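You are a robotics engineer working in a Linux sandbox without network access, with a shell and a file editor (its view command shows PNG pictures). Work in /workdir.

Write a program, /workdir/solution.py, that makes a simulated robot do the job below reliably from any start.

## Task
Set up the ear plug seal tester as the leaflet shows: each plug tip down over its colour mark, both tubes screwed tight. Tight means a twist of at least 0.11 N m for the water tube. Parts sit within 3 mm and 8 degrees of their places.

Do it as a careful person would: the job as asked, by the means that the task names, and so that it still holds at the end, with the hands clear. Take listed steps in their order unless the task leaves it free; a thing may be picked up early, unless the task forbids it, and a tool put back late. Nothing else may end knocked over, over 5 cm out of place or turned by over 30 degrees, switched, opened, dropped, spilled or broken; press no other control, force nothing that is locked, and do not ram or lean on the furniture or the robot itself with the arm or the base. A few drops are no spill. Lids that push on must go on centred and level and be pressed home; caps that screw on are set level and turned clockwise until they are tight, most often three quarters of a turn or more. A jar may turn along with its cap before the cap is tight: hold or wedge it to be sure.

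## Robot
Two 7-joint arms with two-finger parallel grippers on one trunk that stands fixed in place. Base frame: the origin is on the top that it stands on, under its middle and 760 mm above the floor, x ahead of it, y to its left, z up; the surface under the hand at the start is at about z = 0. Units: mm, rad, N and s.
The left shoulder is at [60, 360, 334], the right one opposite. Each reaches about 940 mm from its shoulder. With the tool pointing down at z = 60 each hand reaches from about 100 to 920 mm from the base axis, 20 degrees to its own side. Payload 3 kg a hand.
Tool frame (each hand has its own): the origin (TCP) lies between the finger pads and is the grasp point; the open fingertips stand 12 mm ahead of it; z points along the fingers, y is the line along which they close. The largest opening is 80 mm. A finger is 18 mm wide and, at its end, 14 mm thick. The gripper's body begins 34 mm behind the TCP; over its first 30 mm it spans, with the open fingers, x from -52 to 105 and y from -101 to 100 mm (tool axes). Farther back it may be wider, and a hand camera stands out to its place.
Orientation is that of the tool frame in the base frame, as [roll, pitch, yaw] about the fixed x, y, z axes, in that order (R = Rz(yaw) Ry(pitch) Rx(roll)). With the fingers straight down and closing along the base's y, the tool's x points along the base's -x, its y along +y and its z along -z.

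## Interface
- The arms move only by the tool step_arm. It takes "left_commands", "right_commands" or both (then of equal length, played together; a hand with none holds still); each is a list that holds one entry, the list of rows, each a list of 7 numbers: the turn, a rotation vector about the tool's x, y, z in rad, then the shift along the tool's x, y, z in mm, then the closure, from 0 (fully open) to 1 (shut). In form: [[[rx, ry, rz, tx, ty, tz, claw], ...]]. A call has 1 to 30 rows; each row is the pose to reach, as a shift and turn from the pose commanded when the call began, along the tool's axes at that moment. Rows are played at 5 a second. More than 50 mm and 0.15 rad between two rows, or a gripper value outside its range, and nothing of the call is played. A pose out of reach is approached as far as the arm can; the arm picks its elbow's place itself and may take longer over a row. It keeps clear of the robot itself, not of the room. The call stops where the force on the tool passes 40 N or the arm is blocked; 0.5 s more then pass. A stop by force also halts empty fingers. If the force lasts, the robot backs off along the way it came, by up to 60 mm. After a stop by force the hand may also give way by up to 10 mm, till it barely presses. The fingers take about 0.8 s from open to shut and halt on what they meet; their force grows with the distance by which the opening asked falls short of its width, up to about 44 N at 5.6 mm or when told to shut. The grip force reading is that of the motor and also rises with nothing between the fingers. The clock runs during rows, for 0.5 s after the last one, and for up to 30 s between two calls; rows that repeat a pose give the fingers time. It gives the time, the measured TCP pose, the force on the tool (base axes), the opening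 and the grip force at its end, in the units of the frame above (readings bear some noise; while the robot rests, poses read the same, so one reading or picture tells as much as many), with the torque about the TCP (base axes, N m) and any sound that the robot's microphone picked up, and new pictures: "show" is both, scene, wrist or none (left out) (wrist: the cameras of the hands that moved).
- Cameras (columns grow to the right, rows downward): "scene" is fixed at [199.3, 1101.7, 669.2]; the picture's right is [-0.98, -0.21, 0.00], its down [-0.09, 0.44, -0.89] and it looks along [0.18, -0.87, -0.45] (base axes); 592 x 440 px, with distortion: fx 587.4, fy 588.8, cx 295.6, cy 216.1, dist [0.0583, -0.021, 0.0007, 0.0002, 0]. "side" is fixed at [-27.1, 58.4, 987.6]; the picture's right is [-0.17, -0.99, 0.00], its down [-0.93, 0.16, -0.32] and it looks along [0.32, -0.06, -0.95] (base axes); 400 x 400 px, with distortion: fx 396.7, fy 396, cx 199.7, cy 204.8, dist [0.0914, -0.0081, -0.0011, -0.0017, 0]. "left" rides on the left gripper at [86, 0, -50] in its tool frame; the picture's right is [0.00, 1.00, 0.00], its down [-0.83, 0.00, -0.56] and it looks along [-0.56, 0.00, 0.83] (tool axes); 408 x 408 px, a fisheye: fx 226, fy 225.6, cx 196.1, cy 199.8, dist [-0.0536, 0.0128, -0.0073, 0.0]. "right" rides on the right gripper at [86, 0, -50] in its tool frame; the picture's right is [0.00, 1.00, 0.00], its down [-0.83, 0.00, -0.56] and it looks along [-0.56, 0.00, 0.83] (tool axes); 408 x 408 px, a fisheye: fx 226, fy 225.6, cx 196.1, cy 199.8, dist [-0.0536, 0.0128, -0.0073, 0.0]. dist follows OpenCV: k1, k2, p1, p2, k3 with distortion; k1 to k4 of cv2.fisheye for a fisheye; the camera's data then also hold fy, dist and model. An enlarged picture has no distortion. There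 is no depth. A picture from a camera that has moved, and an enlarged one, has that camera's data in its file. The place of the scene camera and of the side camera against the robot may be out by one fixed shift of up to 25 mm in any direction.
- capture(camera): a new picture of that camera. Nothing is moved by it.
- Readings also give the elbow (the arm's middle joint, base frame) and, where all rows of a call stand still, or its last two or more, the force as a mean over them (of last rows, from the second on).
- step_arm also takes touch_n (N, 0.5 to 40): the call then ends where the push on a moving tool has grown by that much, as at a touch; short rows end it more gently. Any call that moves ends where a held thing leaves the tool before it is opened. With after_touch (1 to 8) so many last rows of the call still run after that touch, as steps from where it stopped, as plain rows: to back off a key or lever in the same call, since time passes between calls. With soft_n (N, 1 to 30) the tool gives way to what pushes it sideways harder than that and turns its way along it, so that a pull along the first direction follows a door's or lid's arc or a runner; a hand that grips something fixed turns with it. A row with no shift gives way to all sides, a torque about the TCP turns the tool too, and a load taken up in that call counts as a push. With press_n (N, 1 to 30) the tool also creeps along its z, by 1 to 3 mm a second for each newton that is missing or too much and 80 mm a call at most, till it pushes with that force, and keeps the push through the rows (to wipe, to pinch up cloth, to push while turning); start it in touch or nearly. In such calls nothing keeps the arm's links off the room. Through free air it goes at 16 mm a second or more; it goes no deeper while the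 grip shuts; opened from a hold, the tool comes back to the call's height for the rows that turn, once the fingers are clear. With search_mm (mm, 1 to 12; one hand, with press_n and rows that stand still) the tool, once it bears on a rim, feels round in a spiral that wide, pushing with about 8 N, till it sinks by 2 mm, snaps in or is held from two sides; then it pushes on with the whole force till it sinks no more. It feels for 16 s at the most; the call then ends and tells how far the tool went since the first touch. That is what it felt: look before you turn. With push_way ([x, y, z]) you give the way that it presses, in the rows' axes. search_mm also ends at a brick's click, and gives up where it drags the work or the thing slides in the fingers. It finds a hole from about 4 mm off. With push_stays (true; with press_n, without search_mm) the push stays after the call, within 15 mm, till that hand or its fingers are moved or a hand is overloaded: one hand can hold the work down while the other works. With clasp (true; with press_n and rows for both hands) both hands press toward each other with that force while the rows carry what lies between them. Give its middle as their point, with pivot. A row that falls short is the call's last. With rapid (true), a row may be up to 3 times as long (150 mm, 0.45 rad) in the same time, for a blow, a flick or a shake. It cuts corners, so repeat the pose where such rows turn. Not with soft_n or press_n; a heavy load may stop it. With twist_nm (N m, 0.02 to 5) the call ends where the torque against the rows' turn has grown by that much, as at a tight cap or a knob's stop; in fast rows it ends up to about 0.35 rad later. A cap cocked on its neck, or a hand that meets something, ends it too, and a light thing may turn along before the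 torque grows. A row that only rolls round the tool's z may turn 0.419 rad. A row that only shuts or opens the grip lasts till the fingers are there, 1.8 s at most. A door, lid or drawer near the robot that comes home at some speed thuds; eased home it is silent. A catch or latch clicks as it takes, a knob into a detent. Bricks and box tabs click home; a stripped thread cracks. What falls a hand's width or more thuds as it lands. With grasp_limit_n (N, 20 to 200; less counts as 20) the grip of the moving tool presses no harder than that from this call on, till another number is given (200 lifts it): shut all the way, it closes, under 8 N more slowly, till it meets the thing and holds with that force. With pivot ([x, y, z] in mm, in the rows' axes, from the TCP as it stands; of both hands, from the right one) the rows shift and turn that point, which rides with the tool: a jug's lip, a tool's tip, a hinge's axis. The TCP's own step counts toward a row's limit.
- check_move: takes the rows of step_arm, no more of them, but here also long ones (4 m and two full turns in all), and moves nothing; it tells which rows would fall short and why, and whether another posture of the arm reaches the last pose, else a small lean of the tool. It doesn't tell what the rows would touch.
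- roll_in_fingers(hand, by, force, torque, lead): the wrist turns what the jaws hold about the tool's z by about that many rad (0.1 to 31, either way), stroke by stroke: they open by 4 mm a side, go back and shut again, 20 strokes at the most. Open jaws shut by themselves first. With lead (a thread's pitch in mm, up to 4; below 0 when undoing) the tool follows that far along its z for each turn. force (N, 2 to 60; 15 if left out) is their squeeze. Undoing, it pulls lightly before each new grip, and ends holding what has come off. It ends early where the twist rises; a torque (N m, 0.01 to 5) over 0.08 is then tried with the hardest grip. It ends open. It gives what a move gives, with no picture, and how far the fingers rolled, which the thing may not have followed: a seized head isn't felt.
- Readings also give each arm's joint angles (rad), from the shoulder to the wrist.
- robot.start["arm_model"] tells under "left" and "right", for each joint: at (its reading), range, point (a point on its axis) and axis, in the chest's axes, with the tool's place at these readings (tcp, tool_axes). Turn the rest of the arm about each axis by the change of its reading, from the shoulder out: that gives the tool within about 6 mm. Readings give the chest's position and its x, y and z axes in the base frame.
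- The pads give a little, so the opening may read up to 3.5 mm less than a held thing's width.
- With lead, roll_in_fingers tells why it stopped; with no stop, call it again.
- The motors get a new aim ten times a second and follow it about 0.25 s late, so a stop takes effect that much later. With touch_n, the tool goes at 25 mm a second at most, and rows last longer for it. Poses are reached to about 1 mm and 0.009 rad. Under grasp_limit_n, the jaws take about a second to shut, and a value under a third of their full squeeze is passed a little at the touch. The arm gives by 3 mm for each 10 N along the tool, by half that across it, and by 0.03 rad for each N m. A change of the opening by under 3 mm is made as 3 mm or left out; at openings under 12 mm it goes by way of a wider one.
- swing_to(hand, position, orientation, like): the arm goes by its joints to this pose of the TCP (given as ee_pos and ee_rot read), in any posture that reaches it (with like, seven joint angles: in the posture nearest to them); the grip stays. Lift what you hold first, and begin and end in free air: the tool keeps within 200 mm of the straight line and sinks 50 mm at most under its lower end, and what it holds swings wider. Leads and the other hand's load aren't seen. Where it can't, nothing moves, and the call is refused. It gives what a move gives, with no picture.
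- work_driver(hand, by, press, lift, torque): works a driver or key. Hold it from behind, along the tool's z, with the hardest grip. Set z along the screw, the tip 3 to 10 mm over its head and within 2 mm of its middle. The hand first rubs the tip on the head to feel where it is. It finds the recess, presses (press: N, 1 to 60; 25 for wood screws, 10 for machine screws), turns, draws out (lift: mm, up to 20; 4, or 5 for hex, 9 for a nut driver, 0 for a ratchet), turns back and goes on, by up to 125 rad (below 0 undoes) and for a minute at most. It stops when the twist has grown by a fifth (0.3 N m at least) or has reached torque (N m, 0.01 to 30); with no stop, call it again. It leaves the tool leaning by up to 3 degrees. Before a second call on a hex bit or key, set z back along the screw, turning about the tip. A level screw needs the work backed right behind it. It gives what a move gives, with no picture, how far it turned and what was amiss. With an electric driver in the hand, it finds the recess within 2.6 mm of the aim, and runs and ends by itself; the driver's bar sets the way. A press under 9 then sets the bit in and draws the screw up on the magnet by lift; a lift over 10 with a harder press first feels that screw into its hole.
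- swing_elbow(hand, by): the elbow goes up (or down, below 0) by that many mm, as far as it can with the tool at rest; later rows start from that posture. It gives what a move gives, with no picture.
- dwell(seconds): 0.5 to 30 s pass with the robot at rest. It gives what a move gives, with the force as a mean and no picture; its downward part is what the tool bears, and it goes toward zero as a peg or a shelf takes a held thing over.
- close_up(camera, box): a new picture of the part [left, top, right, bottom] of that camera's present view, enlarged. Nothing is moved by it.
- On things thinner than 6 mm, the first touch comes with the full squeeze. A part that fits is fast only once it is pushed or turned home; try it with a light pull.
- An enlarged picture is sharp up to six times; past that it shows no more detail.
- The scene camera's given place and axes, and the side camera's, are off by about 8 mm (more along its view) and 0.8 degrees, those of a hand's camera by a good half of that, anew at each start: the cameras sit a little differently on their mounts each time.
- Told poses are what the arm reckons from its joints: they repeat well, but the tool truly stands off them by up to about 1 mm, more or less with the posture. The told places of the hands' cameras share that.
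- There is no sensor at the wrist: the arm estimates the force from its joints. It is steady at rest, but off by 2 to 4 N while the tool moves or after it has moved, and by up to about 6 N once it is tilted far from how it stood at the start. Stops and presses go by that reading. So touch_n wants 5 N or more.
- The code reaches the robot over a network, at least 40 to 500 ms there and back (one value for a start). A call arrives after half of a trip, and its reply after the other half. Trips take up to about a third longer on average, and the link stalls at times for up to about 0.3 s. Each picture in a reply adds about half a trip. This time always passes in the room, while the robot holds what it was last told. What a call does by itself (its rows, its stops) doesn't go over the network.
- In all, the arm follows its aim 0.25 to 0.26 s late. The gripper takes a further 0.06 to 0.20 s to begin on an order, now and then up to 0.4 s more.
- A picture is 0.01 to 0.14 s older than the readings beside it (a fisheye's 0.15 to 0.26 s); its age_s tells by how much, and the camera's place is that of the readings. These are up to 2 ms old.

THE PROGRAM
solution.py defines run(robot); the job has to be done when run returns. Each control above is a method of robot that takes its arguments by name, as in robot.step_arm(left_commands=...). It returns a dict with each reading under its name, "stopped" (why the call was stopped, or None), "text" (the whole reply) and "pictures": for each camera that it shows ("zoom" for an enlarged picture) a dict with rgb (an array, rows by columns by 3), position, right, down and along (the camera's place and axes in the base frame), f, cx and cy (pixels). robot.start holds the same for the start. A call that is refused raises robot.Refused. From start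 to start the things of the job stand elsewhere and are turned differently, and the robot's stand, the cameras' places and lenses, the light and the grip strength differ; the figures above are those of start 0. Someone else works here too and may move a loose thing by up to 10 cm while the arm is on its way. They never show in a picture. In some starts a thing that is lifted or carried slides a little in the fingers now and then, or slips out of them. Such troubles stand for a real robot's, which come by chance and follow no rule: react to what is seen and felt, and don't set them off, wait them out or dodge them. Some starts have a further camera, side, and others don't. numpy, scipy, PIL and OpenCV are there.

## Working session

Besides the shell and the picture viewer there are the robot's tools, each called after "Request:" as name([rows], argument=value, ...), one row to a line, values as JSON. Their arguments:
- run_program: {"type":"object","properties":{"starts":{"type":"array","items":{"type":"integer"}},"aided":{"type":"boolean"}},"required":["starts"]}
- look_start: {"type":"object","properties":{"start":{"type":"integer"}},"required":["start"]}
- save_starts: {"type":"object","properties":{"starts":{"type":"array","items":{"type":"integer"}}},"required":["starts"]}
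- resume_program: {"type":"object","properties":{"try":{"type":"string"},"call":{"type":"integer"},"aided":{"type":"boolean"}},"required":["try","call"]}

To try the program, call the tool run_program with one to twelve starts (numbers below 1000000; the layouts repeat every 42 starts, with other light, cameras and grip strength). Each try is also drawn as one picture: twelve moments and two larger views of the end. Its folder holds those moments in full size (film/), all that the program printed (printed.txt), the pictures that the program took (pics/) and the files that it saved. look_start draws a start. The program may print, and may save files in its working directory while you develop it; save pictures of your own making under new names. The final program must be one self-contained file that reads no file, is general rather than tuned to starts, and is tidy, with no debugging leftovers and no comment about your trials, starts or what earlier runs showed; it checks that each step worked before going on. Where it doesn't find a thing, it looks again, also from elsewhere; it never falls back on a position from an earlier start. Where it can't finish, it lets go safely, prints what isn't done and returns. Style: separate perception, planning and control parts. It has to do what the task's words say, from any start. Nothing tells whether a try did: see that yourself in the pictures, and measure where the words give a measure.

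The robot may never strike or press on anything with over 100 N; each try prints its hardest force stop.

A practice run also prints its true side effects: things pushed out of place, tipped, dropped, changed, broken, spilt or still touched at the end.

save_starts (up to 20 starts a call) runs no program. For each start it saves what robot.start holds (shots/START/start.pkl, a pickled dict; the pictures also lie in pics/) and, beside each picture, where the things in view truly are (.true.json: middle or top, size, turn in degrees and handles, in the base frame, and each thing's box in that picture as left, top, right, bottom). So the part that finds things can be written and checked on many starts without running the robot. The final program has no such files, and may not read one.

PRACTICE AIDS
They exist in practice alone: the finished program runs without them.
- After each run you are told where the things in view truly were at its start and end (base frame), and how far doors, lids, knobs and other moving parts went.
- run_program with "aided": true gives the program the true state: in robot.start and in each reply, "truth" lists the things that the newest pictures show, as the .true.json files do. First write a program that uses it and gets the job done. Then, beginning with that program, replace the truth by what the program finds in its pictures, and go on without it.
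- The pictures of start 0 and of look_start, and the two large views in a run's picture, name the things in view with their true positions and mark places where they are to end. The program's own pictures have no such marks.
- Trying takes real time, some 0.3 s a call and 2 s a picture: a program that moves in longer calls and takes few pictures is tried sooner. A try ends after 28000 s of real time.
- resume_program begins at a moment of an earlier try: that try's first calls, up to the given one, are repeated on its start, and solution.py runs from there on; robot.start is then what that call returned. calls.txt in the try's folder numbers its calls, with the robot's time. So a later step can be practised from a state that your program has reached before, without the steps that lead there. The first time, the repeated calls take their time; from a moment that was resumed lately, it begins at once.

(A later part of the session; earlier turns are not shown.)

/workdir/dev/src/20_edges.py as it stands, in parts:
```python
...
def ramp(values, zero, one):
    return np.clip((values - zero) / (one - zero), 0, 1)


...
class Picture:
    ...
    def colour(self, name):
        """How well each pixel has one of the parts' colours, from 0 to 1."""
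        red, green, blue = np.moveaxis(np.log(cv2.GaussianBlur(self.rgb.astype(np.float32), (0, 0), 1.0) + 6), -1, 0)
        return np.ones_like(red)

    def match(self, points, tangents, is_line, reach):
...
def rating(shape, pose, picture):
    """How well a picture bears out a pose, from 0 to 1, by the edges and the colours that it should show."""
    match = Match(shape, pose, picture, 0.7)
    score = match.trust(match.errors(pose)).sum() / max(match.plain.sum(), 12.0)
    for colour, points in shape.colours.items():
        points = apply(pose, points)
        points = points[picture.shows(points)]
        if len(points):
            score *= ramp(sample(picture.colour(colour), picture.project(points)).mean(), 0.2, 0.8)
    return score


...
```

```bash
cd /workdir/dev && cat src/40_kin.py lib.py truth.py mkexp.sh exp_ctl.py
```

```text
# ======================================================================================
# Planning
# ======================================================================================

def hand_solids(gap):
    """The gripper in its tool frame: fingers, body, side box, camera and its stalk."""
    solids = []
    for side in (-1, 1):
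        solids.append(block((-9, 9), side * (gap / 2 + np.array([0, 14])), (-10, 12), spacing=6))
        solids.append(block((-10.5, 10.5), side * (gap / 2 + np.array([7, 24])), (-35, -8)))
    return solids + [
        block((-22, 22), (-102, 102), (-150, -34), spacing=24),
        block((-53, -22), (-18, 18), (-84, -35), spacing=18),
        Solid(shift([88, 0, -67]) @ turn(Y, -0.6), [15, 15, 14], spacing=15),
        block((22, 80), (-8, 8), (-100, -66), spacing=35)]


def room_solids(stand):
    """Keep-out zones: the robot's own mast, and the furnishings round the tester stand."""
    laptop = turn(Z, 0.45)
    furnishings = [
        Solid(shift([247, 135, 124]) @ turn(Y, 0.524), [2, 222, 153], pad=3),
        block((255, 365), (-87, 357), (-9, 135)),
        Solid(shift([180, -401, 8]) @ turn(Z, 0.68), [40, 21, 9], pad=9),
        Solid(shift([316, -590, 36]) @ laptop, [125, 170, 45], pad=5),
        Solid(shift([206, -640, 155]) @ laptop, [25, 170, 165], pad=10),
        block((-90, 130), (-650, -535), (-9, 410), pad=10),
        block((-104, 116), (-710, -505), (-9, 31)),
        block((-67, 9), (428, 540), (-9, 33), pad=2),
        block((-85, 27), (446, 522), (-9, 33), pad=2),
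        drum(24, (-9, 32), (361, -136))]
    mast = [block((-65, 62), (-50, 50), (0, 105)), block((-190, 5), (-35, 35), (0, 950), pad=10)]
    return [s.moved(stand) for s in furnishings] + mast


class Space:
    """The solids that one arm has to keep clear of; the table top at z = 0 is always among them."""

    def __init__(self, solids):
        self.solids = solids

    def near(self, points, reach):
        """Those solids that may lie within reach of some of the points."""
        flat = points.reshape(-1, 3)
        cells = np.unique(np.round(flat / 40), axis=0) * 40 if len(flat) > 400 else flat
        return [s for s in self.solids if s.distance(cells).min() < reach + 35]

    def distance(self, points, solids=None):
        out = points[..., 2].copy()
        for solid in self.solids if solids is None else solids:
            np.minimum(out, solid.distance(points), out=out)
        return out

    def clearance(self, body, poses, enough=40.0):
        """How far solids that ride on a frame stay from everything, at each pose of that frame."""
        out = np.full(len(poses), enough)
        back = inverse(poses)
        for piece in body:
            alive = np.flatnonzero(out > -8)
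            if not len(alive):
                break
            near = self.near(spot(poses[alive], spot(piece.pose)), norm(piece.half) + enough)
            gaps = [out[alive], self.distance(apply(poses[alive], piece.points()), near).min(1)]
            small = [s.points() for s in near if not s.pad and np.sort(s.half)[1] < 30]
            if small:
                gaps.append(piece.distance(apply(back[alive], np.concatenate(small))).min(1))
            out[alive] = np.minimum.reduce(gaps)
        return out


def signed_angle(axis, a, b):
    return np.arctan2(np.cross(a, b) @ axis, np.sum(a * b, -1) - (a @ axis) * (b @ axis))


def two_turns(first, second, a, b, branch):
    """Angles about two square axes, the second applied first, that take direction a to b."""
    a, b = np.broadcast_arrays(unit(a), unit(b))
    u, v = b @ first, a @ second
    rest = 1 - u * u - v * v
    w = branch * np.sqrt(np.where(rest > 0, rest, np.nan))
    between = np.stack([u, v, w], -1) @ np.array([first, second, np.cross(first, second)])
    return signed_angle(first, between, b), signed_angle(second, a, between)


class Chain:
    """One arm's kinematics and the balls that cover its links."""

    def __init__(self, model, chest):
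        self.at, self.limits = np.array(model["at"]), np.array(model["range"])
        self.points = apply(chest, np.array(model["point"]))
        self.axes = unit(np.array(model["axis"]) @ chest[:3, :3].T)
        tool = shift(model["tcp"])
        tool[:3, :3] = Rotation.from_matrix(np.array(model["tool_axes"]).T).as_matrix()
        self.tool_at = chest @ tool
        shoulder, _, upper, elbow, wrist, _, flange = self.points
        forearm = self.axes[4] * np.sign(self.axes[4] @ (wrist - elbow))
        balls = [(2, shoulder + f * (upper - shoulder), 62) for f in (0.35, 0.6, 0.85)]
        balls += [(3, elbow + d * self.axes[3], 62) for d in (-50, 50)]
        balls += [(4, wrist - d * forearm, 60) for d in (290, 220, 0)]
        balls += [(4, wrist - d * forearm + 75 * self.axes[5], 52) for d in (150, 75, 0)]
        balls += [(5, flange - d * self.tool_at[:3, 2], 52) for d in (147, 92, 37)]
        self.ball_links, self.ball_centres, self.radii = (np.array(column) for column in zip(*balls))

    def joint(self, index, change):
        return turn(self.axes[index], change, self.points[index])

    def links(self, joints):
        moves = [self.joint(i, joints[..., i] - self.at[i]) for i in range(7)]
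        return list(itertools.accumulate(moves, np.matmul))

    def tool(self, joints):
        return self.links(joints)[-1] @ self.tool_at

    def balls(self, joints):
        links = self.links(joints)
        return np.stack([spot(links[i], c) for i, c in zip(self.ball_links, self.ball_centres)], -2)

    def pedestal(self):
        x, y, z = self.points[0]
        return [drum(76, (0, 145), (x, y), pad=1), block((x - 155, x - 20), (y - 92, y + 92), (0, 100), pad=1),
                drum(66, (0, z), (x, y), pad=1)]

    def solids(self, joints):
        """The moving links, as obstacles for the other arm."""
        shoulder = Solid(shift(self.points[0]), [70, 70, 30], True, pad=62)
        return [shoulder] + [Solid(shift(c), [0, 0, 0], pad=r + 10) for c, r in zip(self.balls(joints), self.radii)]

    def postures(self, pose, last=None):
        """Joint angles that reach a pose, for each of many angles of the last joint."""
        last = np.linspace(*self.limits[6], 64) if last is None else last
        shoulder, elbow, wrist = self.points[[0, 3, 4]]
        rest = pose @ inverse(self.tool_at) @ self.joint(6, self.at[6] - last)
        upper, lower = shoulder - elbow, wrist - elbow
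        reach = norm(spot(rest, wrist) - shoulder)
        cosine = (upper @ upper + lower @ lower - reach ** 2) / (2 * norm(upper) * norm(lower))
        bend = signed_angle(self.axes[3], lower, upper)
        q4 = bend - np.sign(bend) * np.arccos(np.where(np.abs(cosine) < 1, cosine, np.nan))
        found = []
        for wrist_branch, shoulder_branch in itertools.product((-1, 1), repeat=2):
            q5, q6 = two_turns(self.axes[4], self.axes[5], spot(inverse(rest), shoulder) - wrist,
                               spot(self.joint(3, -q4), shoulder) - wrist, wrist_branch)
            ball = (rest @ self.joint(5, -q6) @ self.joint(4, -q5) @ self.joint(3, -q4))[:, :3, :3]
            q1, q2 = two_turns(self.axes[0], self.axes[1], self.axes[2], ball @ self.axes[2], shoulder_branch)
            twist = (self.joint(1, -q2) @ self.joint(0, -q1))[:, :3, :3] @ ball
            q3 = signed_angle(self.axes[2], self.axes[1], twist @ self.axes[1])
            found.append(np.stack([q1, q2, q3, q4, q5, q6, last - self.at[6]], -1) + self.at)
        found = np.concatenate(found)
        found = found[np.isfinite(found).all(1)]
        middle = self.limits.mean(1)
        found = (found - middle + np.pi) % (2 * np.pi) - np.pi + middle
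        return found[self.slack(found).min(1) > 0.04]

    def follow(self, joints, pose):
        """The posture that the arm slides into when its tool goes straight to a pose, or None."""
        for _ in range(40):
            links = np.array(self.links(joints))
            tool = links[-1] @ self.tool_at
            error = np.r_[to_step(pose @ inverse(tool))[:3], (spot(pose) - spot(tool)) / 300]
            if norm(error) < 1e-3:
                return joints if self.slack(joints).min() > 0 else None
            axes = np.einsum("nij,nj->ni", links[:, :3, :3], self.axes)
            arms = spot(tool) - np.einsum("nij,nj->ni", links[:, :3, :3], self.points) - spot(links)
            jacobian = np.c_[axes, np.cross(axes, arms) / 300]
            step = jacobian @ np.linalg.solve(jacobian.T @ jacobian + 1e-3 * np.eye(6), error)
            joints = joints + step * min(1, 0.2 / norm(step))
        return None

    def slack(self, joints):
        """How far each joint is from its end; the stretched elbow counts as an end."""
        low = np.maximum(self.limits[:, 0], [-9, -9, -9, 0.68, -9, -9, -9])
        return np.minimum(joints - low, self.limits[:, 1] - joints)

    def strain(self, joints):
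        """Low for postures with the elbow up and all joints far from their ends."""
        near_end = np.maximum(0, 1 - self.slack(joints) / 0.35)
        return 2.0 * (near_end ** 2).sum(-1) + 0.5 * joints[..., 2] ** 2 + 0.15 * joints[..., 4] ** 2


class Router:
    """Finds clear postures and joint paths for one arm and what rides on its tool."""

    def __init__(self, chain, space, body):
        self.chain, self.space, self.body = chain, space, body

    def link_clearance(self, joints):
        gaps = self.space.distance(self.chain.balls(joints)) - self.chain.radii
        return gaps[..., 1:].min(-1)

    def posture(self, pose, near=None):
        """The easiest clear posture for a pose and its cost, or None."""
        found = self.chain.postures(pose)
        cost = self.chain.strain(found) + (0 if near is None else 0.15 * norm(found - near))
        best = np.argsort(cost)[:12]
        best = best[self.link_clearance(found[best]) > 12]
        return (found[best[0]], cost[best[0]]) if len(best) else None

    def is_clear(self, a, b):
        """Whether the straight joint path keeps a margin that grows with the distance from its ends."""
        joints = np.linspace(a, b, 4 + int(norm(b - a) / 0.04))
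        if self.link_clearance(joints)[1:-1].min() < min(10, self.link_clearance(a) - 1):
            return False
        poses = self.chain.tool(joints)
        gaps = self.space.clearance(self.body, poses, 20.0)
        way = np.r_[0, np.cumsum(norm(np.diff(spot(poses), axis=0)))]
        need = np.minimum(np.minimum(gaps[0] + 0.1 * way, gaps[-1] + 0.1 * (way[-1] - way)) - 3, 14)
        return bool((gaps >= need).all())

    def route(self, start, goal, barred=()):
        """Postures from start to goal with clear straight paths between them, or None."""
        nodes = [start, goal]
        for joints in (start, goal, (start + goal) / 2):
            for rise in (50, 120, 220, 330):
                nodes.append(self.chain.follow(joints, shift(rise * Z) @ self.chain.tool(joints)))
            nodes += [np.array([joints[0] + joints[2], lean, 0, bend, 0, np.pi - bend - lean, joints[6]])
                      for lean, bend in ((-0.6, 2.6), (-0.5, 2.1))]
        nodes = np.array([n for n in nodes if n is not None])
        usable = (self.space.clearance(self.body, self.chain.tool(nodes)) > 16) & (self.chain.slack(nodes).min(1) > 0)
        usable[:2] = True
        nodes = nodes[usable]
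        queue, reached = [(0.0, 0.0, [0])], set()
        while queue:
            _, length, path = heapq.heappop(queue)
            here = path[-1]
            if here in reached:
                continue
            if len(path) > 1:
                leg = nodes[path[-2:]]
                if any(np.abs(leg - b).max() < 0.1 for b in barred) or not self.is_clear(*leg):
                    continue
            if here == 1:
                return nodes[path]
            reached.add(here)
            for other in set(range(len(nodes))) - reached:
                onward = length + 0.2 + norm(nodes[other] - nodes[here])
                heapq.heappush(queue, (onward + norm(goal - nodes[other]), onward, path + [other]))
        return None
import glob,pickle,os,time,sys
for _f in sorted(glob.glob('/workdir/dev/src/*.py')): exec(compile(open(_f).read(),_f,'exec'))
np.set_printoptions(precision=2,suppress=True,linewidth=170)
cv2.setNumThreads(1)
from mont import mont
def draw(pic,items,k=1,txt=''):
    im=cv2.resize(np.ascontiguousarray(pic.rgb[:,:,::-1]),None,fx=k,fy=k,interpolation=cv2.INTER_CUBIC)
    for n,p in enumerate(items):
        m=Match(p.shape,p.pose,pic,0.7); tr=m.trust(m.errors(p.pose))/np.maximum(m.plain,1e-3)
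        for u,t in zip((pic.project(apply(p.pose,m.points))+0.5)*k-0.5,tr): cv2.circle(im,(int(u[0]*16),int(u[1]*16)),16,(0,255,0) if t>0.3 else (0,0,255),-1,cv2.LINE_AA,4)
    for i,t in enumerate(txt.split('\n')): cv2.putText(im,t,(3,16+18*i),0,0.6,(0,255,255),1,cv2.LINE_AA)
    return im
def mk(e,mount=MOUNT):
    p=e['pic']; return Picture(p['rgb'],e['tool']@mount,p['f'],(p['cx'],p['cy']),[s.moved(e['tool']) for s in hand_solids(e['gap'])[:5]])
def tilt(p): return np.degrees(angle_between(p.axis,Z))
import json,glob,pickle
def things(s):
    out={}
    for f in glob.glob(f'/workdir/shots/{s}/pics/*.true.json'):
        for t in json.load(open(f))['things']:
            out[(t['name'],tuple(t.get('centre',t.get('top',[]))))]=t
    return list(out.values())
def start(s): return pickle.load(open(f'/workdir/shots/{s}/start.pkl','rb'))
cat /workdir/dev/src/00_head.py /workdir/dev/src/40_kin.py /workdir/dev/exp_ctl.py - > /workdir/solution.py

import pickle, time
MOUNT=shift([86.2,0,-50.2])@turn(Y,-0.598)@turn(Z,np.pi/2)
LOG=[]
def fproject(p,T,P):
    x,y,z=np.moveaxis(apply(inverse(T),np.atleast_2d(P)),-1,0)
    r=np.hypot(x,y)+1e-9; th=np.arctan2(r,z); k=p['dist']; t2=th*th
    td=th*(1+t2*(k[0]+t2*(k[1]+t2*(k[2]+t2*k[3]))))
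    return np.stack([p['f']*x/r*td+p['cx'],p['fy']*y/r*td+p['cy']],-1)
LENS=dict(f=226.,fy=225.6,cx=196.1,cy=199.8,dist=[-0.0536,0.0128,-0.0073,0])
class A:
    last=None
    def __init__(s,robot,h):
        s.robot=robot;s.h=h;A.last=robot.start
        s.chain=Chain(robot.start['arm_model'][h],shift(robot.start['chest position']))
        s.T=s.meas(); s.gap=s.rd('finger_gap'); s.c=1. if s.rd('finger_force')>5 else float(np.clip(1-s.gap/80,0,1)); s.world=[]; s.load=[]
    def rd(s,k): return np.array(A.last[s.h+'_'+k])
    def q(s): return s.rd('joint angles')
    def meas(s):
        T=shift(s.rd('ee_pos')); T[:3,:3]=Rotation.from_euler('xyz',s.rd('ee_rot')).as_matrix(); return T
    def router(s):
        o=s.other
        sol=s.world+s.chain.pedestal()+o.chain.pedestal()+o.chain.solids(o.q())+[b.moved(o.T) for b in hand_solids(o.gap)]
        return Router(s.chain,Space(sol),hand_solids(s.gap)+s.load)
    def call(s,name,**kw):
        r=getattr(s.robot,name)(**kw)
        if s.h+'_ee_pos' in r: A.last=r
        if 'truth' in r: A.truth=r['truth']
        return r
    def swing(s,T,q=None,v=False):
        R=s.router()
        if q is None:
            q=R.posture(T,s.q())
            if q is None: print('no posture',spot(T)); return False
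            q=q[0]
        path=R.route(s.q(),q)
        if path is None: print('no route',spot(T)); return False
        for i,n in enumerate(path[1:]):
            P=T if i==len(path)-2 else s.chain.tool(n); t0=A.last['t']; q0=s.q(); w=time.time()
            try: s.call('swing_to',hand=s.h,position=spot(P).tolist(),orientation=Rotation.from_matrix(P[:3,:3]).as_euler('xyz').tolist(),like=n.tolist())
            except s.robot.Refused as e: print('REFUSED',e,q0,n); return False
            s.T=P
            if v or A.last['stopped'] or np.abs(s.q()-n).max()>0.3: print('swing',A.last['stopped'],'dq %.2f dt %.1f wall %.1f'%(np.abs(n-q0).max(),A.last['t']-t0,time.time()-w),'qerr',np.round(s.q()-n,2),s.err(),s.extra())
        return True
    def err(s): 
        e=to_step(inverse(s.T)@s.meas()); return np.round(np.r_[e[:3]*1000,e[3:]],1)
    def extra(s): return [l[:90] for l in A.last['text'].split('\n') if not l.startswith(('t:','left_','right_','chest','head')) and 'joints allow' not in l]
    def brief(s): return f"t={A.last['t']} p={s.rd('ee_pos')} e={s.err()[3:]} F={s.rd('wrist_force')} T={s.rd('torque')} gap={s.rd('finger_gap')} gf={s.rd('finger_force')} {s.extra()}"
    def go(s,T=None,gap=None,step=30,astep=0.12,hold=0,v=False,**kw):
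        T=s.T if T is None else T
        if gap is not None: s.c=1-gap/80; s.gap=gap
        while True:
            d=to_step(inverse(s.T)@T); n=int(max(1,np.ceil(norm(d[:3])/astep),np.ceil(norm(d[3:])/step))); m=min(n,30-hold)
            rows=[[*map(float,d*i/n),s.c] for i in range(1,m+1)]; rows+=[rows[-1]]*hold
            r=s.call('step_arm',**{s.h+'_commands':[rows]},**kw); s.T=s.T@from_step(d*m/n)
            short='out of reach' in r['text']
            if r['stopped'] or v or short: print('GO',v,s.brief())
            if r['stopped'] or short or 'press_n' in kw or 'soft_n' in kw: s.T=s.meas(); break
            if m==n: break
        if gap is not None: s.gap=float(s.rd('finger_gap'))
        return r
    def zoom(s,P,tag='',**info):
        uv=fproject(LENS,s.meas()@MOUNT,P); c=(uv.min(0)+uv.max(0))/2; h=np.clip(np.ptp(uv,axis=0).max()/2,34,200); c=np.clip(c,h,408-h)
        r=s.call('close_up',camera=s.h,box=[int(v) for v in (*(c-h),*(c+h))])
        LOG.append(dict(tag=tag,hand=s.h,pic=r['pictures']['zoom'],read={k:v for k,v in A.last.items() if k not in('pictures','arm_model','truth')},truth=r.get('truth'),cmd=s.T.copy(),tool=s.meas(),**info))
    def ball(s,P,r,tag='',**info):
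        s.zoom(np.array(P)+r*np.array([[1,0,0],[-1,0,0],[0,1,0],[0,-1,0]])@along(P,P-spot(s.meas()@MOUNT))[:3,:3].T,tag,**info)
    def best(s,poses,costs):
        R=s.router(); poses=np.array(poses); ok=R.space.clearance(R.body,poses)>15; best=None
        for i in np.argsort(costs):
            if best and costs[i]>best[0]: break
            if not ok[i]: continue
            p=R.posture(poses[i],s.q())
            if p and (best is None or p[1]+costs[i]<best[0]): best=(p[1]+costs[i],poses[i],p[0])
        return best
    def park(s):
        sg=1 if s.h=='left' else -1
        T=shift([330,sg*370,400])@DOWN
        if norm(spot(s.T)-spot(T))>5: s.swing(T)
def viewpose(P,dist,yaw,tilt,off=0,roll=0):
    R=turn(Z,yaw)@DOWN@turn(Y,tilt)@turn(X,roll)
    return shift(np.array(P)-spot(R@MOUNT@turn(X,off),[0,0,dist]))@R
def setup(robot,S=(294,0,9)):
    np.set_printoptions(precision=2,suppress=True,linewidth=200)
    L=A(robot,'left');R=A(robot,'right');L.other=R;R.other=L;A.truth=robot.start.get('truth')
    S=shift(S)
    L.world=R.world=room_solids(S)+[b.moved(S) for b in [block((-89,151),(-350,350),(-9,0)),block((-45,45),(-95,95),(0,12)),drum(7,(0,76),(5,72)),drum(7,(0,76),(5,-72))]]
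    return L,R
def dump(): pickle.dump(LOG,open('log.pkl','wb'))
def tr(name): return [[int(v) for v in (*t['centre'],t['yaw'],t['tilt'])] for t in A.truth if t['name']==name]
def topyaw(a,P,ys=None,cost=None,up=60):
    ys=around(24) if ys is None else np.array(ys); R=a.router()
    T=shift(P)@turn(Z,ys)@DOWN; cl=R.space.clearance(hand_solids(a.gap),T)
    b=a.best(shift([0,0,up])@T,np.maximum(0,12-cl)*0.3+(0 if cost is None else cost))
    assert a.swing(b[1],b[2]); return shift([0,0,-up])@b[1]
def up(a,d,**k): return a.go(shift([0,0,d])@a.T,**k)
def pick(a,P,w,name,ys=None,lim=20):
    a.go(gap=w); T=topyaw(a,P,ys); a.go(T,step=15,hold=2); a.go(gap=0,hold=1,grasp_limit_n=lim,v='grip '+name); up(a,90,v='lift'); print(tr(name))
def inhand(a,r,dz=10): a.ball(spot(a.T,[0,0,dz]),r,'inhand')
```

```bash
cd /workdir/dev && cat collect.py t_cal.py t_near.py t_col.py; ls ../runs | tail -30; cat ../runs/012_start42/calls.txt | head -30
```

```text
def boxzoom(a,P,tag,**info):
    uv=fproject(a.lens,a.meas()@MOUNT,P); c=(uv.min(0)+uv.max(0))/2; h=np.clip(np.ptp(uv,axis=0)/2,34,200); c=np.clip(c,h,408-h)
    box=[int(v) for v in (*(c-h),*(c+h))]
    r=a.call('close_up',camera=a.h,box=box)
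    LOG.append(dict(tag=tag,hand=a.h,pic=r['pictures']['zoom'],gap=float(a.rd('finger_gap')),q=a.q(),truth=r.get('truth'),tool=a.meas(),box=box,t=A.last['t'],**info))
def run(robot):
    w=time.time()
    T0=robot.start['truth']; lf=[t for t in T0 if t['name']=='tester leaflet'][0]['centre']
    S=np.array([294-50*(lf[0]<535),50*(lf[1]>160),9.])
    L,R=setup(robot,S)
    names=('drip cup','model ear canal','test ear plug','tester deck','water tube')
    parts=[t for t in T0 if t['name'] in names]
    L.world=R.world=L.world+[block((-200,900),(-700,700),(0,30))]+[drum(90 if 'deck' in t['name'] else 40 if t['tilt']>5 else 20,t['foot_top_z'],t['centre'][:2]) for t in parts]
    try:
        for a in (L,R):
            a.lens=robot.start['pictures'][a.h]; up(a,380-spot(a.T)[2],step=45)
        R.park()
        for a,sg in ((L,1),(R,-1)):
            st=viewpose([300,215*sg,0],380,0,0.598)
            assert a.swing(st); a.call('dwell',seconds=0.5)
            cross=np.array([X,Y,-X,-Y])
            for dx in (-165,0,165):
                for dy in (-165,0,165): boxzoom(a,[300+dx,215*sg+dy,0]+120*cross,'tile')
            boxzoom(a,S+[0,0,30]+115*cross,'stand')
            for yaw,tilt in ((0,0.1),(-1.3*sg,0.5),(-2.6*sg,0.35)):
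                b=a.best([viewpose(S+[0,0,30],230,yaw+d,tilt,0.12) for d in (0,.2,-.2,.4,-.4)],np.array([0,1,1,2,2]))
                if b and a.swing(b[1],b[2]): a.call('dwell',seconds=0.5); boxzoom(a,S+np.array([[x,y,z] for x,z in((-45,12),(45,12),(0,76)) for y in(-97,97)]),'stand')
                else: print('no view',a.h,yaw)
            a.park()
        print('survey done',A.last['t'],time.time()-w)
        for a,sg in ((L,1),(R,-1)):
            for t in sorted([t for t in parts if (t['centre'][1]>0)==(sg>0)],key=lambda t:np.arctan2(t['centre'][1]-360*sg,t['centre'][0]-60)):
                c=np.array(t['centre']); top=np.r_[c[:2],t['foot_top_z'][1]]
                Ts=[shift(top+[0,0,75])@turn(Z,y)@DOWN@turn(Y,p) for p in (0,.4,-.4,.7) for y in around(16)]
                co=np.repeat([0,1,1,2.] if t['tilt']<50 else [1,.5,.5,0],16)+np.random.rand(64)*.6
                Rt=a.router(); co+=50*(Rt.space.clearance(Rt.body,shift([0,0,-48])@np.array(Ts))<3)
                co+=[0 if c0<40 and Rt.posture(shift([0,0,-48])@T) else 50 for T,c0 in zip(Ts,co)]
                b=a.best(Ts,co)
                if not b or b[0]>40 or not a.swing(b[1],b[2]): print('skip',t['name'],c); continue
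                for k in (0,1):
                    if k: up(a,-48,hold=2,step=20)
                    else: a.call('dwell',seconds=0.5)
                    rad=norm(np.array(t['size'])[[0,2]])/2+14
                    boxzoom(a,c+rad*cross@along(c,c-spot(a.meas()@MOUNT))[:3,:3].T,'near' if k else 'far',part=t)
                    if not any(u['name']==t['name'] and norm(np.array(u['centre'])-c)<4 for u in A.truth): print('MOVED',t['name'],c,tr(t['name'])); break
            a.park()
    finally:
        dump(); print('end',A.last['t'],time.time()-w)
from lib import *
out={}; ims=[]
for f in sorted(glob.glob('../runs/01[12]_*/log.pkl')):
    L=pickle.load(open(f,'rb'))
    for h in ('left','right'):
        t0=time.time(); S=[]; sc=[]
        for e in L:
            if e['hand']==h and e['tag']=='stand':
                pic=mk(e)
                if not S: P,s=slide(STAND,shift([280,20,9])@resting_poses(STAND),pic,70)
                else: P,s=slide(STAND,S[0][1][None],pic,15)
                p=best_fit(STAND,P,s,pic,2); S.append((pic,p.pose)); sc.append(p.score)
        C,T=calibrate(S,9.); out[f,h]=MOUNT@C,T
        r=[rating(STAND,T,mk(e,MOUNT@C)) for e in L if e['hand']==h and e['tag']=='stand']
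        x=to_step(C); print(f[8:19],h[0],np.array(sc),np.array(r),x[:3]*1000,x[3:],spot(T),'%.2f'%np.degrees(to_step(T)[2]),'%.1fs'%(time.time()-t0))
    if len(ims)<8: ims+=[draw(mk(e,MOUNT@C),[Part(STAND,T)]) for e in L if e['hand']==h and e['tag']=='stand']
pickle.dump(out,open('../tmp/cal.pkl','wb')); mont(ims,4,'../tmp/a.png')
from lib import *
CAL=pickle.load(open('../tmp/cal.pkl','rb'))
SH={'drip cup':[CUP],'model ear canal':[CANAL],'test ear plug':list(PLUGS.values()),'tester deck':[DECK],'water tube':[TUBE]}
out=[]
for f in sorted(glob.glob('../runs/012_*/log.pkl')):
    L=pickle.load(open(f,'rb'))
    for a,b in zip(L,L[1:]):
        if a['tag']=='far' and b['tag']=='near':
            t=a['part']; c=np.array(t['centre']); M=CAL[f,a['hand']][0]; A,B=mk(a,M),mk(b,M); t0=time.time()
            shs=SH[t['name']]
            if len(shs)>1: col=sample(A.rgb,A.project(c[None]))[0]; shs=[shs[int(int(col[0])-int(col[2])<30)]]
            sh=shs[0]; P=resting_poses(sh); P=shift(c+[2,-2,0]-spot(P,sh.middle))@P
            p=best_fit(sh,*slide(sh,P,A,10),A,4); T=fit(sh,p.pose,[A,B]); q=Part(sh,T)
            out.append((sh.name,T,a,b,M)); e=q.middle-c; ra,rb=rating(sh,T,A),rating(sh,T,B)
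            if '-v' in sys.argv or norm(e)>1.5 or abs(tilt(q)-t['tilt'])>2: print(f[17:19],sh.name[:10].ljust(10),t['tilt'],'%.2f'%p.score,p.middle-c,'%.1f'%tilt(p),'|',e,'%.1f %.2f %.2f %.1fs'%(tilt(q),ra,rb,time.time()-t0))
pickle.dump(out,open('../tmp/near.pkl','wb')); print(len(out))
from dims import *
N=pickle.load(open('../tmp/near.pkl','rb'))
SH={s.name:s for s in [CUP,CANAL,TUBE,DECK,*PLUGS.values()]}
D={}
def add(k,pic,P):
    P=P[pic.shows(P)]
    if len(P): 
        c=sample(cv2.GaussianBlur(pic.rgb.astype(np.float32),(0,0),1),pic.project(P)); D.setdefault(k,[]).append(np.c_[c,np.full(len(c),np.median(pic.rgb[...,1]))])
for n,T,a,b,M in N:
    for e in (a,b):
        for k,P in SH[n].colours.items(): add(n+' '+k,mk(e,M),apply(T,P))
for (f,h),(M,T) in CAL.items():
    for e in pickle.load(open(f,'rb')):
        if e['hand']==h and e['tag'] in('tile','stand'):
            p=mk(e,M); add('board',p,apply(T,np.array([[x,y,0] for x in(-60,0,120) for y in(-110,110,-200,200)]))); add('table',p,np.array([[x,y,0.] for x in(90,110,130) for y in(-180,-110,110,180)]))
            add('label',p,apply(T,STAND.colours['white'])); add('ymark',p,apply(T,np.array([[-34,34,13.]]))); add('bmark',p,apply(T,np.array([[-34,-34,13.]]))); add('plate',p,apply(T,np.array([[30,0,13.]])))
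            for t in e['truth']:
                if t['name'] in('test ear plug','model ear canal') and t['tilt']==0:
                    P=np.array([t['centre']])+([10,0,14] if 'canal' in t['name'] else [0,0,0.])
                    if p.shows(P).all():
                        c=sample(p.rgb,p.project(P))[0].astype(int); add('tile '+t['name']+str(c[0]-c[2]>30),p,P)
for k,v in D.items():
    v=np.concatenate(v); r,g,b,m=np.log(v+6).T; q=lambda x:np.percentile(x,[3,20,50,80,97])
    print(k.ljust(24),'r-g',q(r-g),'g-b',q(g-b),'g',q(v[:,1]).astype(int),'g-m',q(g-m))
004_start3
005_start17
006_start1
007_start1
008_start1
009_start1
010_start1
011_start0
011_start2
011_start33
011_start9
012_start42
012_start44
012_start50
012_start51
012_start53
012_start71
012_start75
012_start78
012_start79
012_start82
1 1.2 s step_arm
2 1.9 s step_arm
3 3.9 s swing_to
4 5.2 s swing_to
5 6.2 s dwell
6 6.3 s close_up
7 6.4 s close_up
8 6.5 s close_up
9 6.5 s close_up
10 6.6 s close_up
11 6.7 s close_up
12 6.8 s close_up
13 6.8 s close_up
14 6.9 s close_up
15 7.0 s close_up
16 9.2 s swing_to
17 10.2 s dwell
18 10.2 s close_up
19 12.6 s swing_to
20 13.6 s dwell
21 13.7 s close_up
22 15.7 s swing_to
23 16.7 s dwell
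24 16.8 s close_up
25 19.9 s swing_to
26 21.8 s swing_to
27 22.8 s dwell
28 22.9 s close_up
29 22.9 s close_up
30 23.0 s close_up
```

View /workdir/start0/pics/000_scene.png

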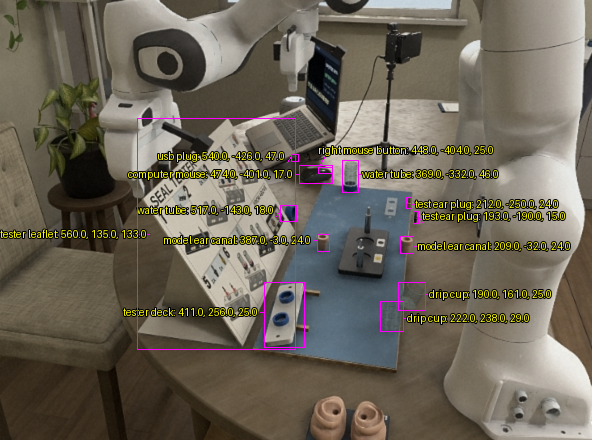

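```bash
cd /workdir/dev && python - <<'E'
import re
s=open('src/20_edges.py').read()
s=s.replace('''        return np.ones_like(red)
''','''        usual = np.log(np.float32(min(np.median(self.rgb[..., 1]), 110) + 6))
        grey = ramp(np.abs(red - blue), 0.32, 0.2)
        return {"blue": ramp(blue - red, 0.5, 0.75),
                "yellow": ramp(green - blue, 0.4, 0.7),
                "peach": ramp(red - green, 0.03, 0.09) * ramp(green - blue, 0.45, 0.33) * ramp(red - usual, 0, 0.25),
                "black": grey * ramp(green - usual, -0.1, -0.35),
                "white": grey * ramp(green - usual, -0.05, 0.2)}[name]
''')
s=s.replace(".mean(), 0.2, 0.8)",".mean(), 0.15, 0.55)")
open('src/20_edges.py','w').write(s)
E
python t_cal.py | cut -c1-150; python t_near.py
```

```text
011_start0/ l [0.64 0.67 0.75 0.77] [0.64 0.64 0.71 0.74] [-5.7  -7.43  8.75] [-2.53 -4.92  3.22] [296.66   0.31   9.  ] 0.09 0.4s
011_start0/ r [0.62 0.59 0.65 0.68] [0.61 0.56 0.57 0.64] [ 0.22 -3.52 -1.53] [ 0.08 -3.54 -6.22] [297.26   0.6    9.  ] 0.01 0.4s
011_start2/ l [0.68 0.71 0.79 0.82] [0.68 0.69 0.79 0.81] [-1.62  0.92  4.93] [-3.94  2.57 -5.87] [247.13   0.42   9.  ] -0.03 0.4s
011_start2/ r [0.71 0.68 0.72 0.79] [0.69 0.64 0.66 0.76] [ 0.71  5.74 -5.43] [ 1.23  1.05 -5.21] [246.73   0.43   9.  ] 0.17 0.4s
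011_start33 l [0.66 0.7  0.78 0.84] [0.65 0.69 0.77 0.82] [-5.23 -4.38 -2.3 ] [ 1.31 -1.02  6.16] [296.92   0.18   9.  ] 0.09 0.4s
011_start33 r [0.75 0.74 0.78 0.85] [0.74 0.72 0.74 0.84] [3.22 3.72 1.42] [-3.27 -1.86  9.26] [297.14  -0.06   9.  ] -0.21 0.4s
011_start9/ l [0.71 0.73 0.82 0.85] [0.71 0.71 0.79 0.83] [-2.13  5.93 -7.42] [0.98 3.28 7.2 ] [296.98  -0.13   9.  ] -0.06 0.4s
011_start9/ r [0.69 0.72 0.74 0.8 ] [0.69 0.69 0.68 0.78] [-3.26  6.09 -0.59] [-0.24  2.63 -1.09] [297.34  -0.31   9.  ] -0.10 0.3s
012_start42 l [0.74 0.76 0.83 0.87] [0.71 0.71 0.71 0.83] [-11.03   0.19   1.89] [-0.06  0.99 -0.49] [296.76  -0.72   9.  ] -0.15 0.3s
012_start42 r [0.78 0.75 0.8  0.84] [0.75 0.69 0.71 0.81] [-3.36  5.16 -1.95] [-1.74  1.14  3.27] [297.2    0.11   9.  ] -0.08 0.3s
012_start44 l [0.66 0.67 0.73 0.77] [0.65 0.66 0.69 0.74] [ 6.41  3.65 -3.49] [ 3.7  -0.01 -1.04] [247.06   0.12   9.  ] 0.11 0.3s
012_start44 r [0.67 0.69 0.71 0.75] [0.65 0.64 0.66 0.73] [ 4.56 -1.86 12.08] [2.86 1.6  1.4 ] [247.1   -0.08   9.  ] 0.07 0.3s
012_start50 l [0.68 0.73 0.79 0.82] [0.67 0.69 0.76 0.78] [ 0.22  0.9  -2.3 ] [-0.66  3.5   2.87] [297.01   0.78   9.  ] 0.21 0.3s
012_start50 r [0.72 0.74 0.78 0.83] [0.68 0.64 0.58 0.74] [3.14 0.72 4.63] [ 1.06  4.36 15.45] [296.95   0.72   9.  ] 0.03 0.4s
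012_start51 l [0.72 0.76 0.81 0.86] [0.71 0.71 0.75 0.83] [-6.01 -0.36  4.8 ] [-0.72 -2.43  7.46] [297.04  -0.2    9.  ] -0.14 0.4s
012_start51 r [0.75 0.76 0.78 0.84] [0.75 0.72 0.72 0.82] [ 5.94 -0.38 -4.07] [1.33 3.48 3.81] [297.53  -0.58   9.  ] -0.07 0.4s
012_start53 l [0.63 0.7  0.76 0.78] [0.61 0.69 0.73 0.78] [ 3.   -4.37  0.29] [ 5.08  0.42 -4.44] [297.1   49.97   9.  ] -0.06 0.3s
012_start53 r [0.69 0.73 0.75 0.83] [0.67 0.72 0.74 0.82] [  4.11 -12.37  -7.17] [-3.07  1.18 -2.03] [296.65  50.19   9.  ] 0.06 0.3s
012_start71 l [0.66 0.65 0.72 0.75] [0.65 0.65 0.7  0.73] [ 0.1  -3.76  1.02] [ 0.   -0.09  1.92] [297.12  -0.22   9.  ] 0.03 0.3s
012_start71 r [0.77 0.73 0.79 0.84] [0.77 0.73 0.78 0.84] [10.11  5.54 -2.26] [ 0.69 -0.49 -1.55] [297.03   0.04   9.  ] 0.05 0.3s
012_start75 l [0.67 0.68 0.76 0.78] [0.65 0.66 0.73 0.76] [ 2.78  3.87 -8.35] [-5.84 -8.37 -2.26] [297.11   0.29   9.  ] 0.08 0.4s
012_start75 r [0.72 0.71 0.75 0.79] [0.72 0.6  0.57 0.75] [ 2.64 -1.79 -0.68] [ 3.14 -1.49  5.66] [296.52   0.08   9.  ] -0.03 0.4s
012_start78 l [0.69 0.69 0.78 0.79] [0.67 0.63 0.64 0.76] [-1.96  9.76 -2.6 ] [-7.83  0.17  3.49] [297.26  -0.41   9.  ] 0.04 0.3s
012_start78 r [0.66 0.63 0.67 0.69] [0.65 0.6  0.66 0.69] [-1.54 -1.82  1.56] [-0.55 -4.36  1.27] [297.02  -0.03   9.  ] 0.09 0.3s
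012_start79 l [0.72 0.77 0.84 0.86] [0.71 0.73 0.73 0.83] [-5.44 -2.22 -3.62] [ 3.19  2.04 -0.67] [297.08  -0.01   9.  ] -0.05 0.3s
012_start79 r [0.71 0.74 0.76 0.81] [0.69 0.67 0.69 0.78] [ 0.05 -6.4   2.32] [ 2.49 -1.43  4.03] [296.7    0.23   9.  ] -0.11 0.3s
012_start82 l [0.67 0.71 0.77 0.79] [0.66 0.69 0.76 0.77] [-2.26 -1.29 -6.24] [-0.04  0.03 -1.35] [297.35   0.19   9.  ] 0.06 0.3s
012_start82 r [0.77 0.73 0.76 0.83] [0.77 0.71 0.74 0.81] [-2.45 -1.21 -2.51] [ 0.76  1.6  -3.85] [297.05  -0.1    9.  ] -0.03 0.4s
42 drip cup   21 0.70 [-0.1  -1.02 -1.35] 20.8 | [-0.1  -1.02 -1.35] 20.8 0.70 0.01 0.1s
42 deck       15 0.63 [ 1.07 -0.37 -1.16] 13.3 | [ 1.03 -0.39 -1.16] 13.3 0.62 0.58 0.2s
50 ear canal  84 0.76 [-0.55  0.74  1.31] 80.9 | [0.36 1.1  0.18] 80.5 0.69 0.75 0.2s
51 yellow plu 0 0.67 [-0.6  -0.51  2.54] 0.3 | [-0.35 -0.34  1.57] 0.3 0.65 0.68 0.1s
75 drip cup   90 0.59 [-0.74  0.29  0.6 ] 92.8 | [-0.77  0.2   0.19] 92.8 0.57 0.55 0.1s
78 drip cup   90 0.47 [-0.74  0.35 -0.34] 92.3 | [-0.72  0.32  0.11] 92.3 0.46 0.47 0.1s
79 black plug 0 0.67 [-0.29  0.67  0.77] 0.2 | [-0.37  0.68  1.52] 0.5 0.66 0.65 0.1s
84
```

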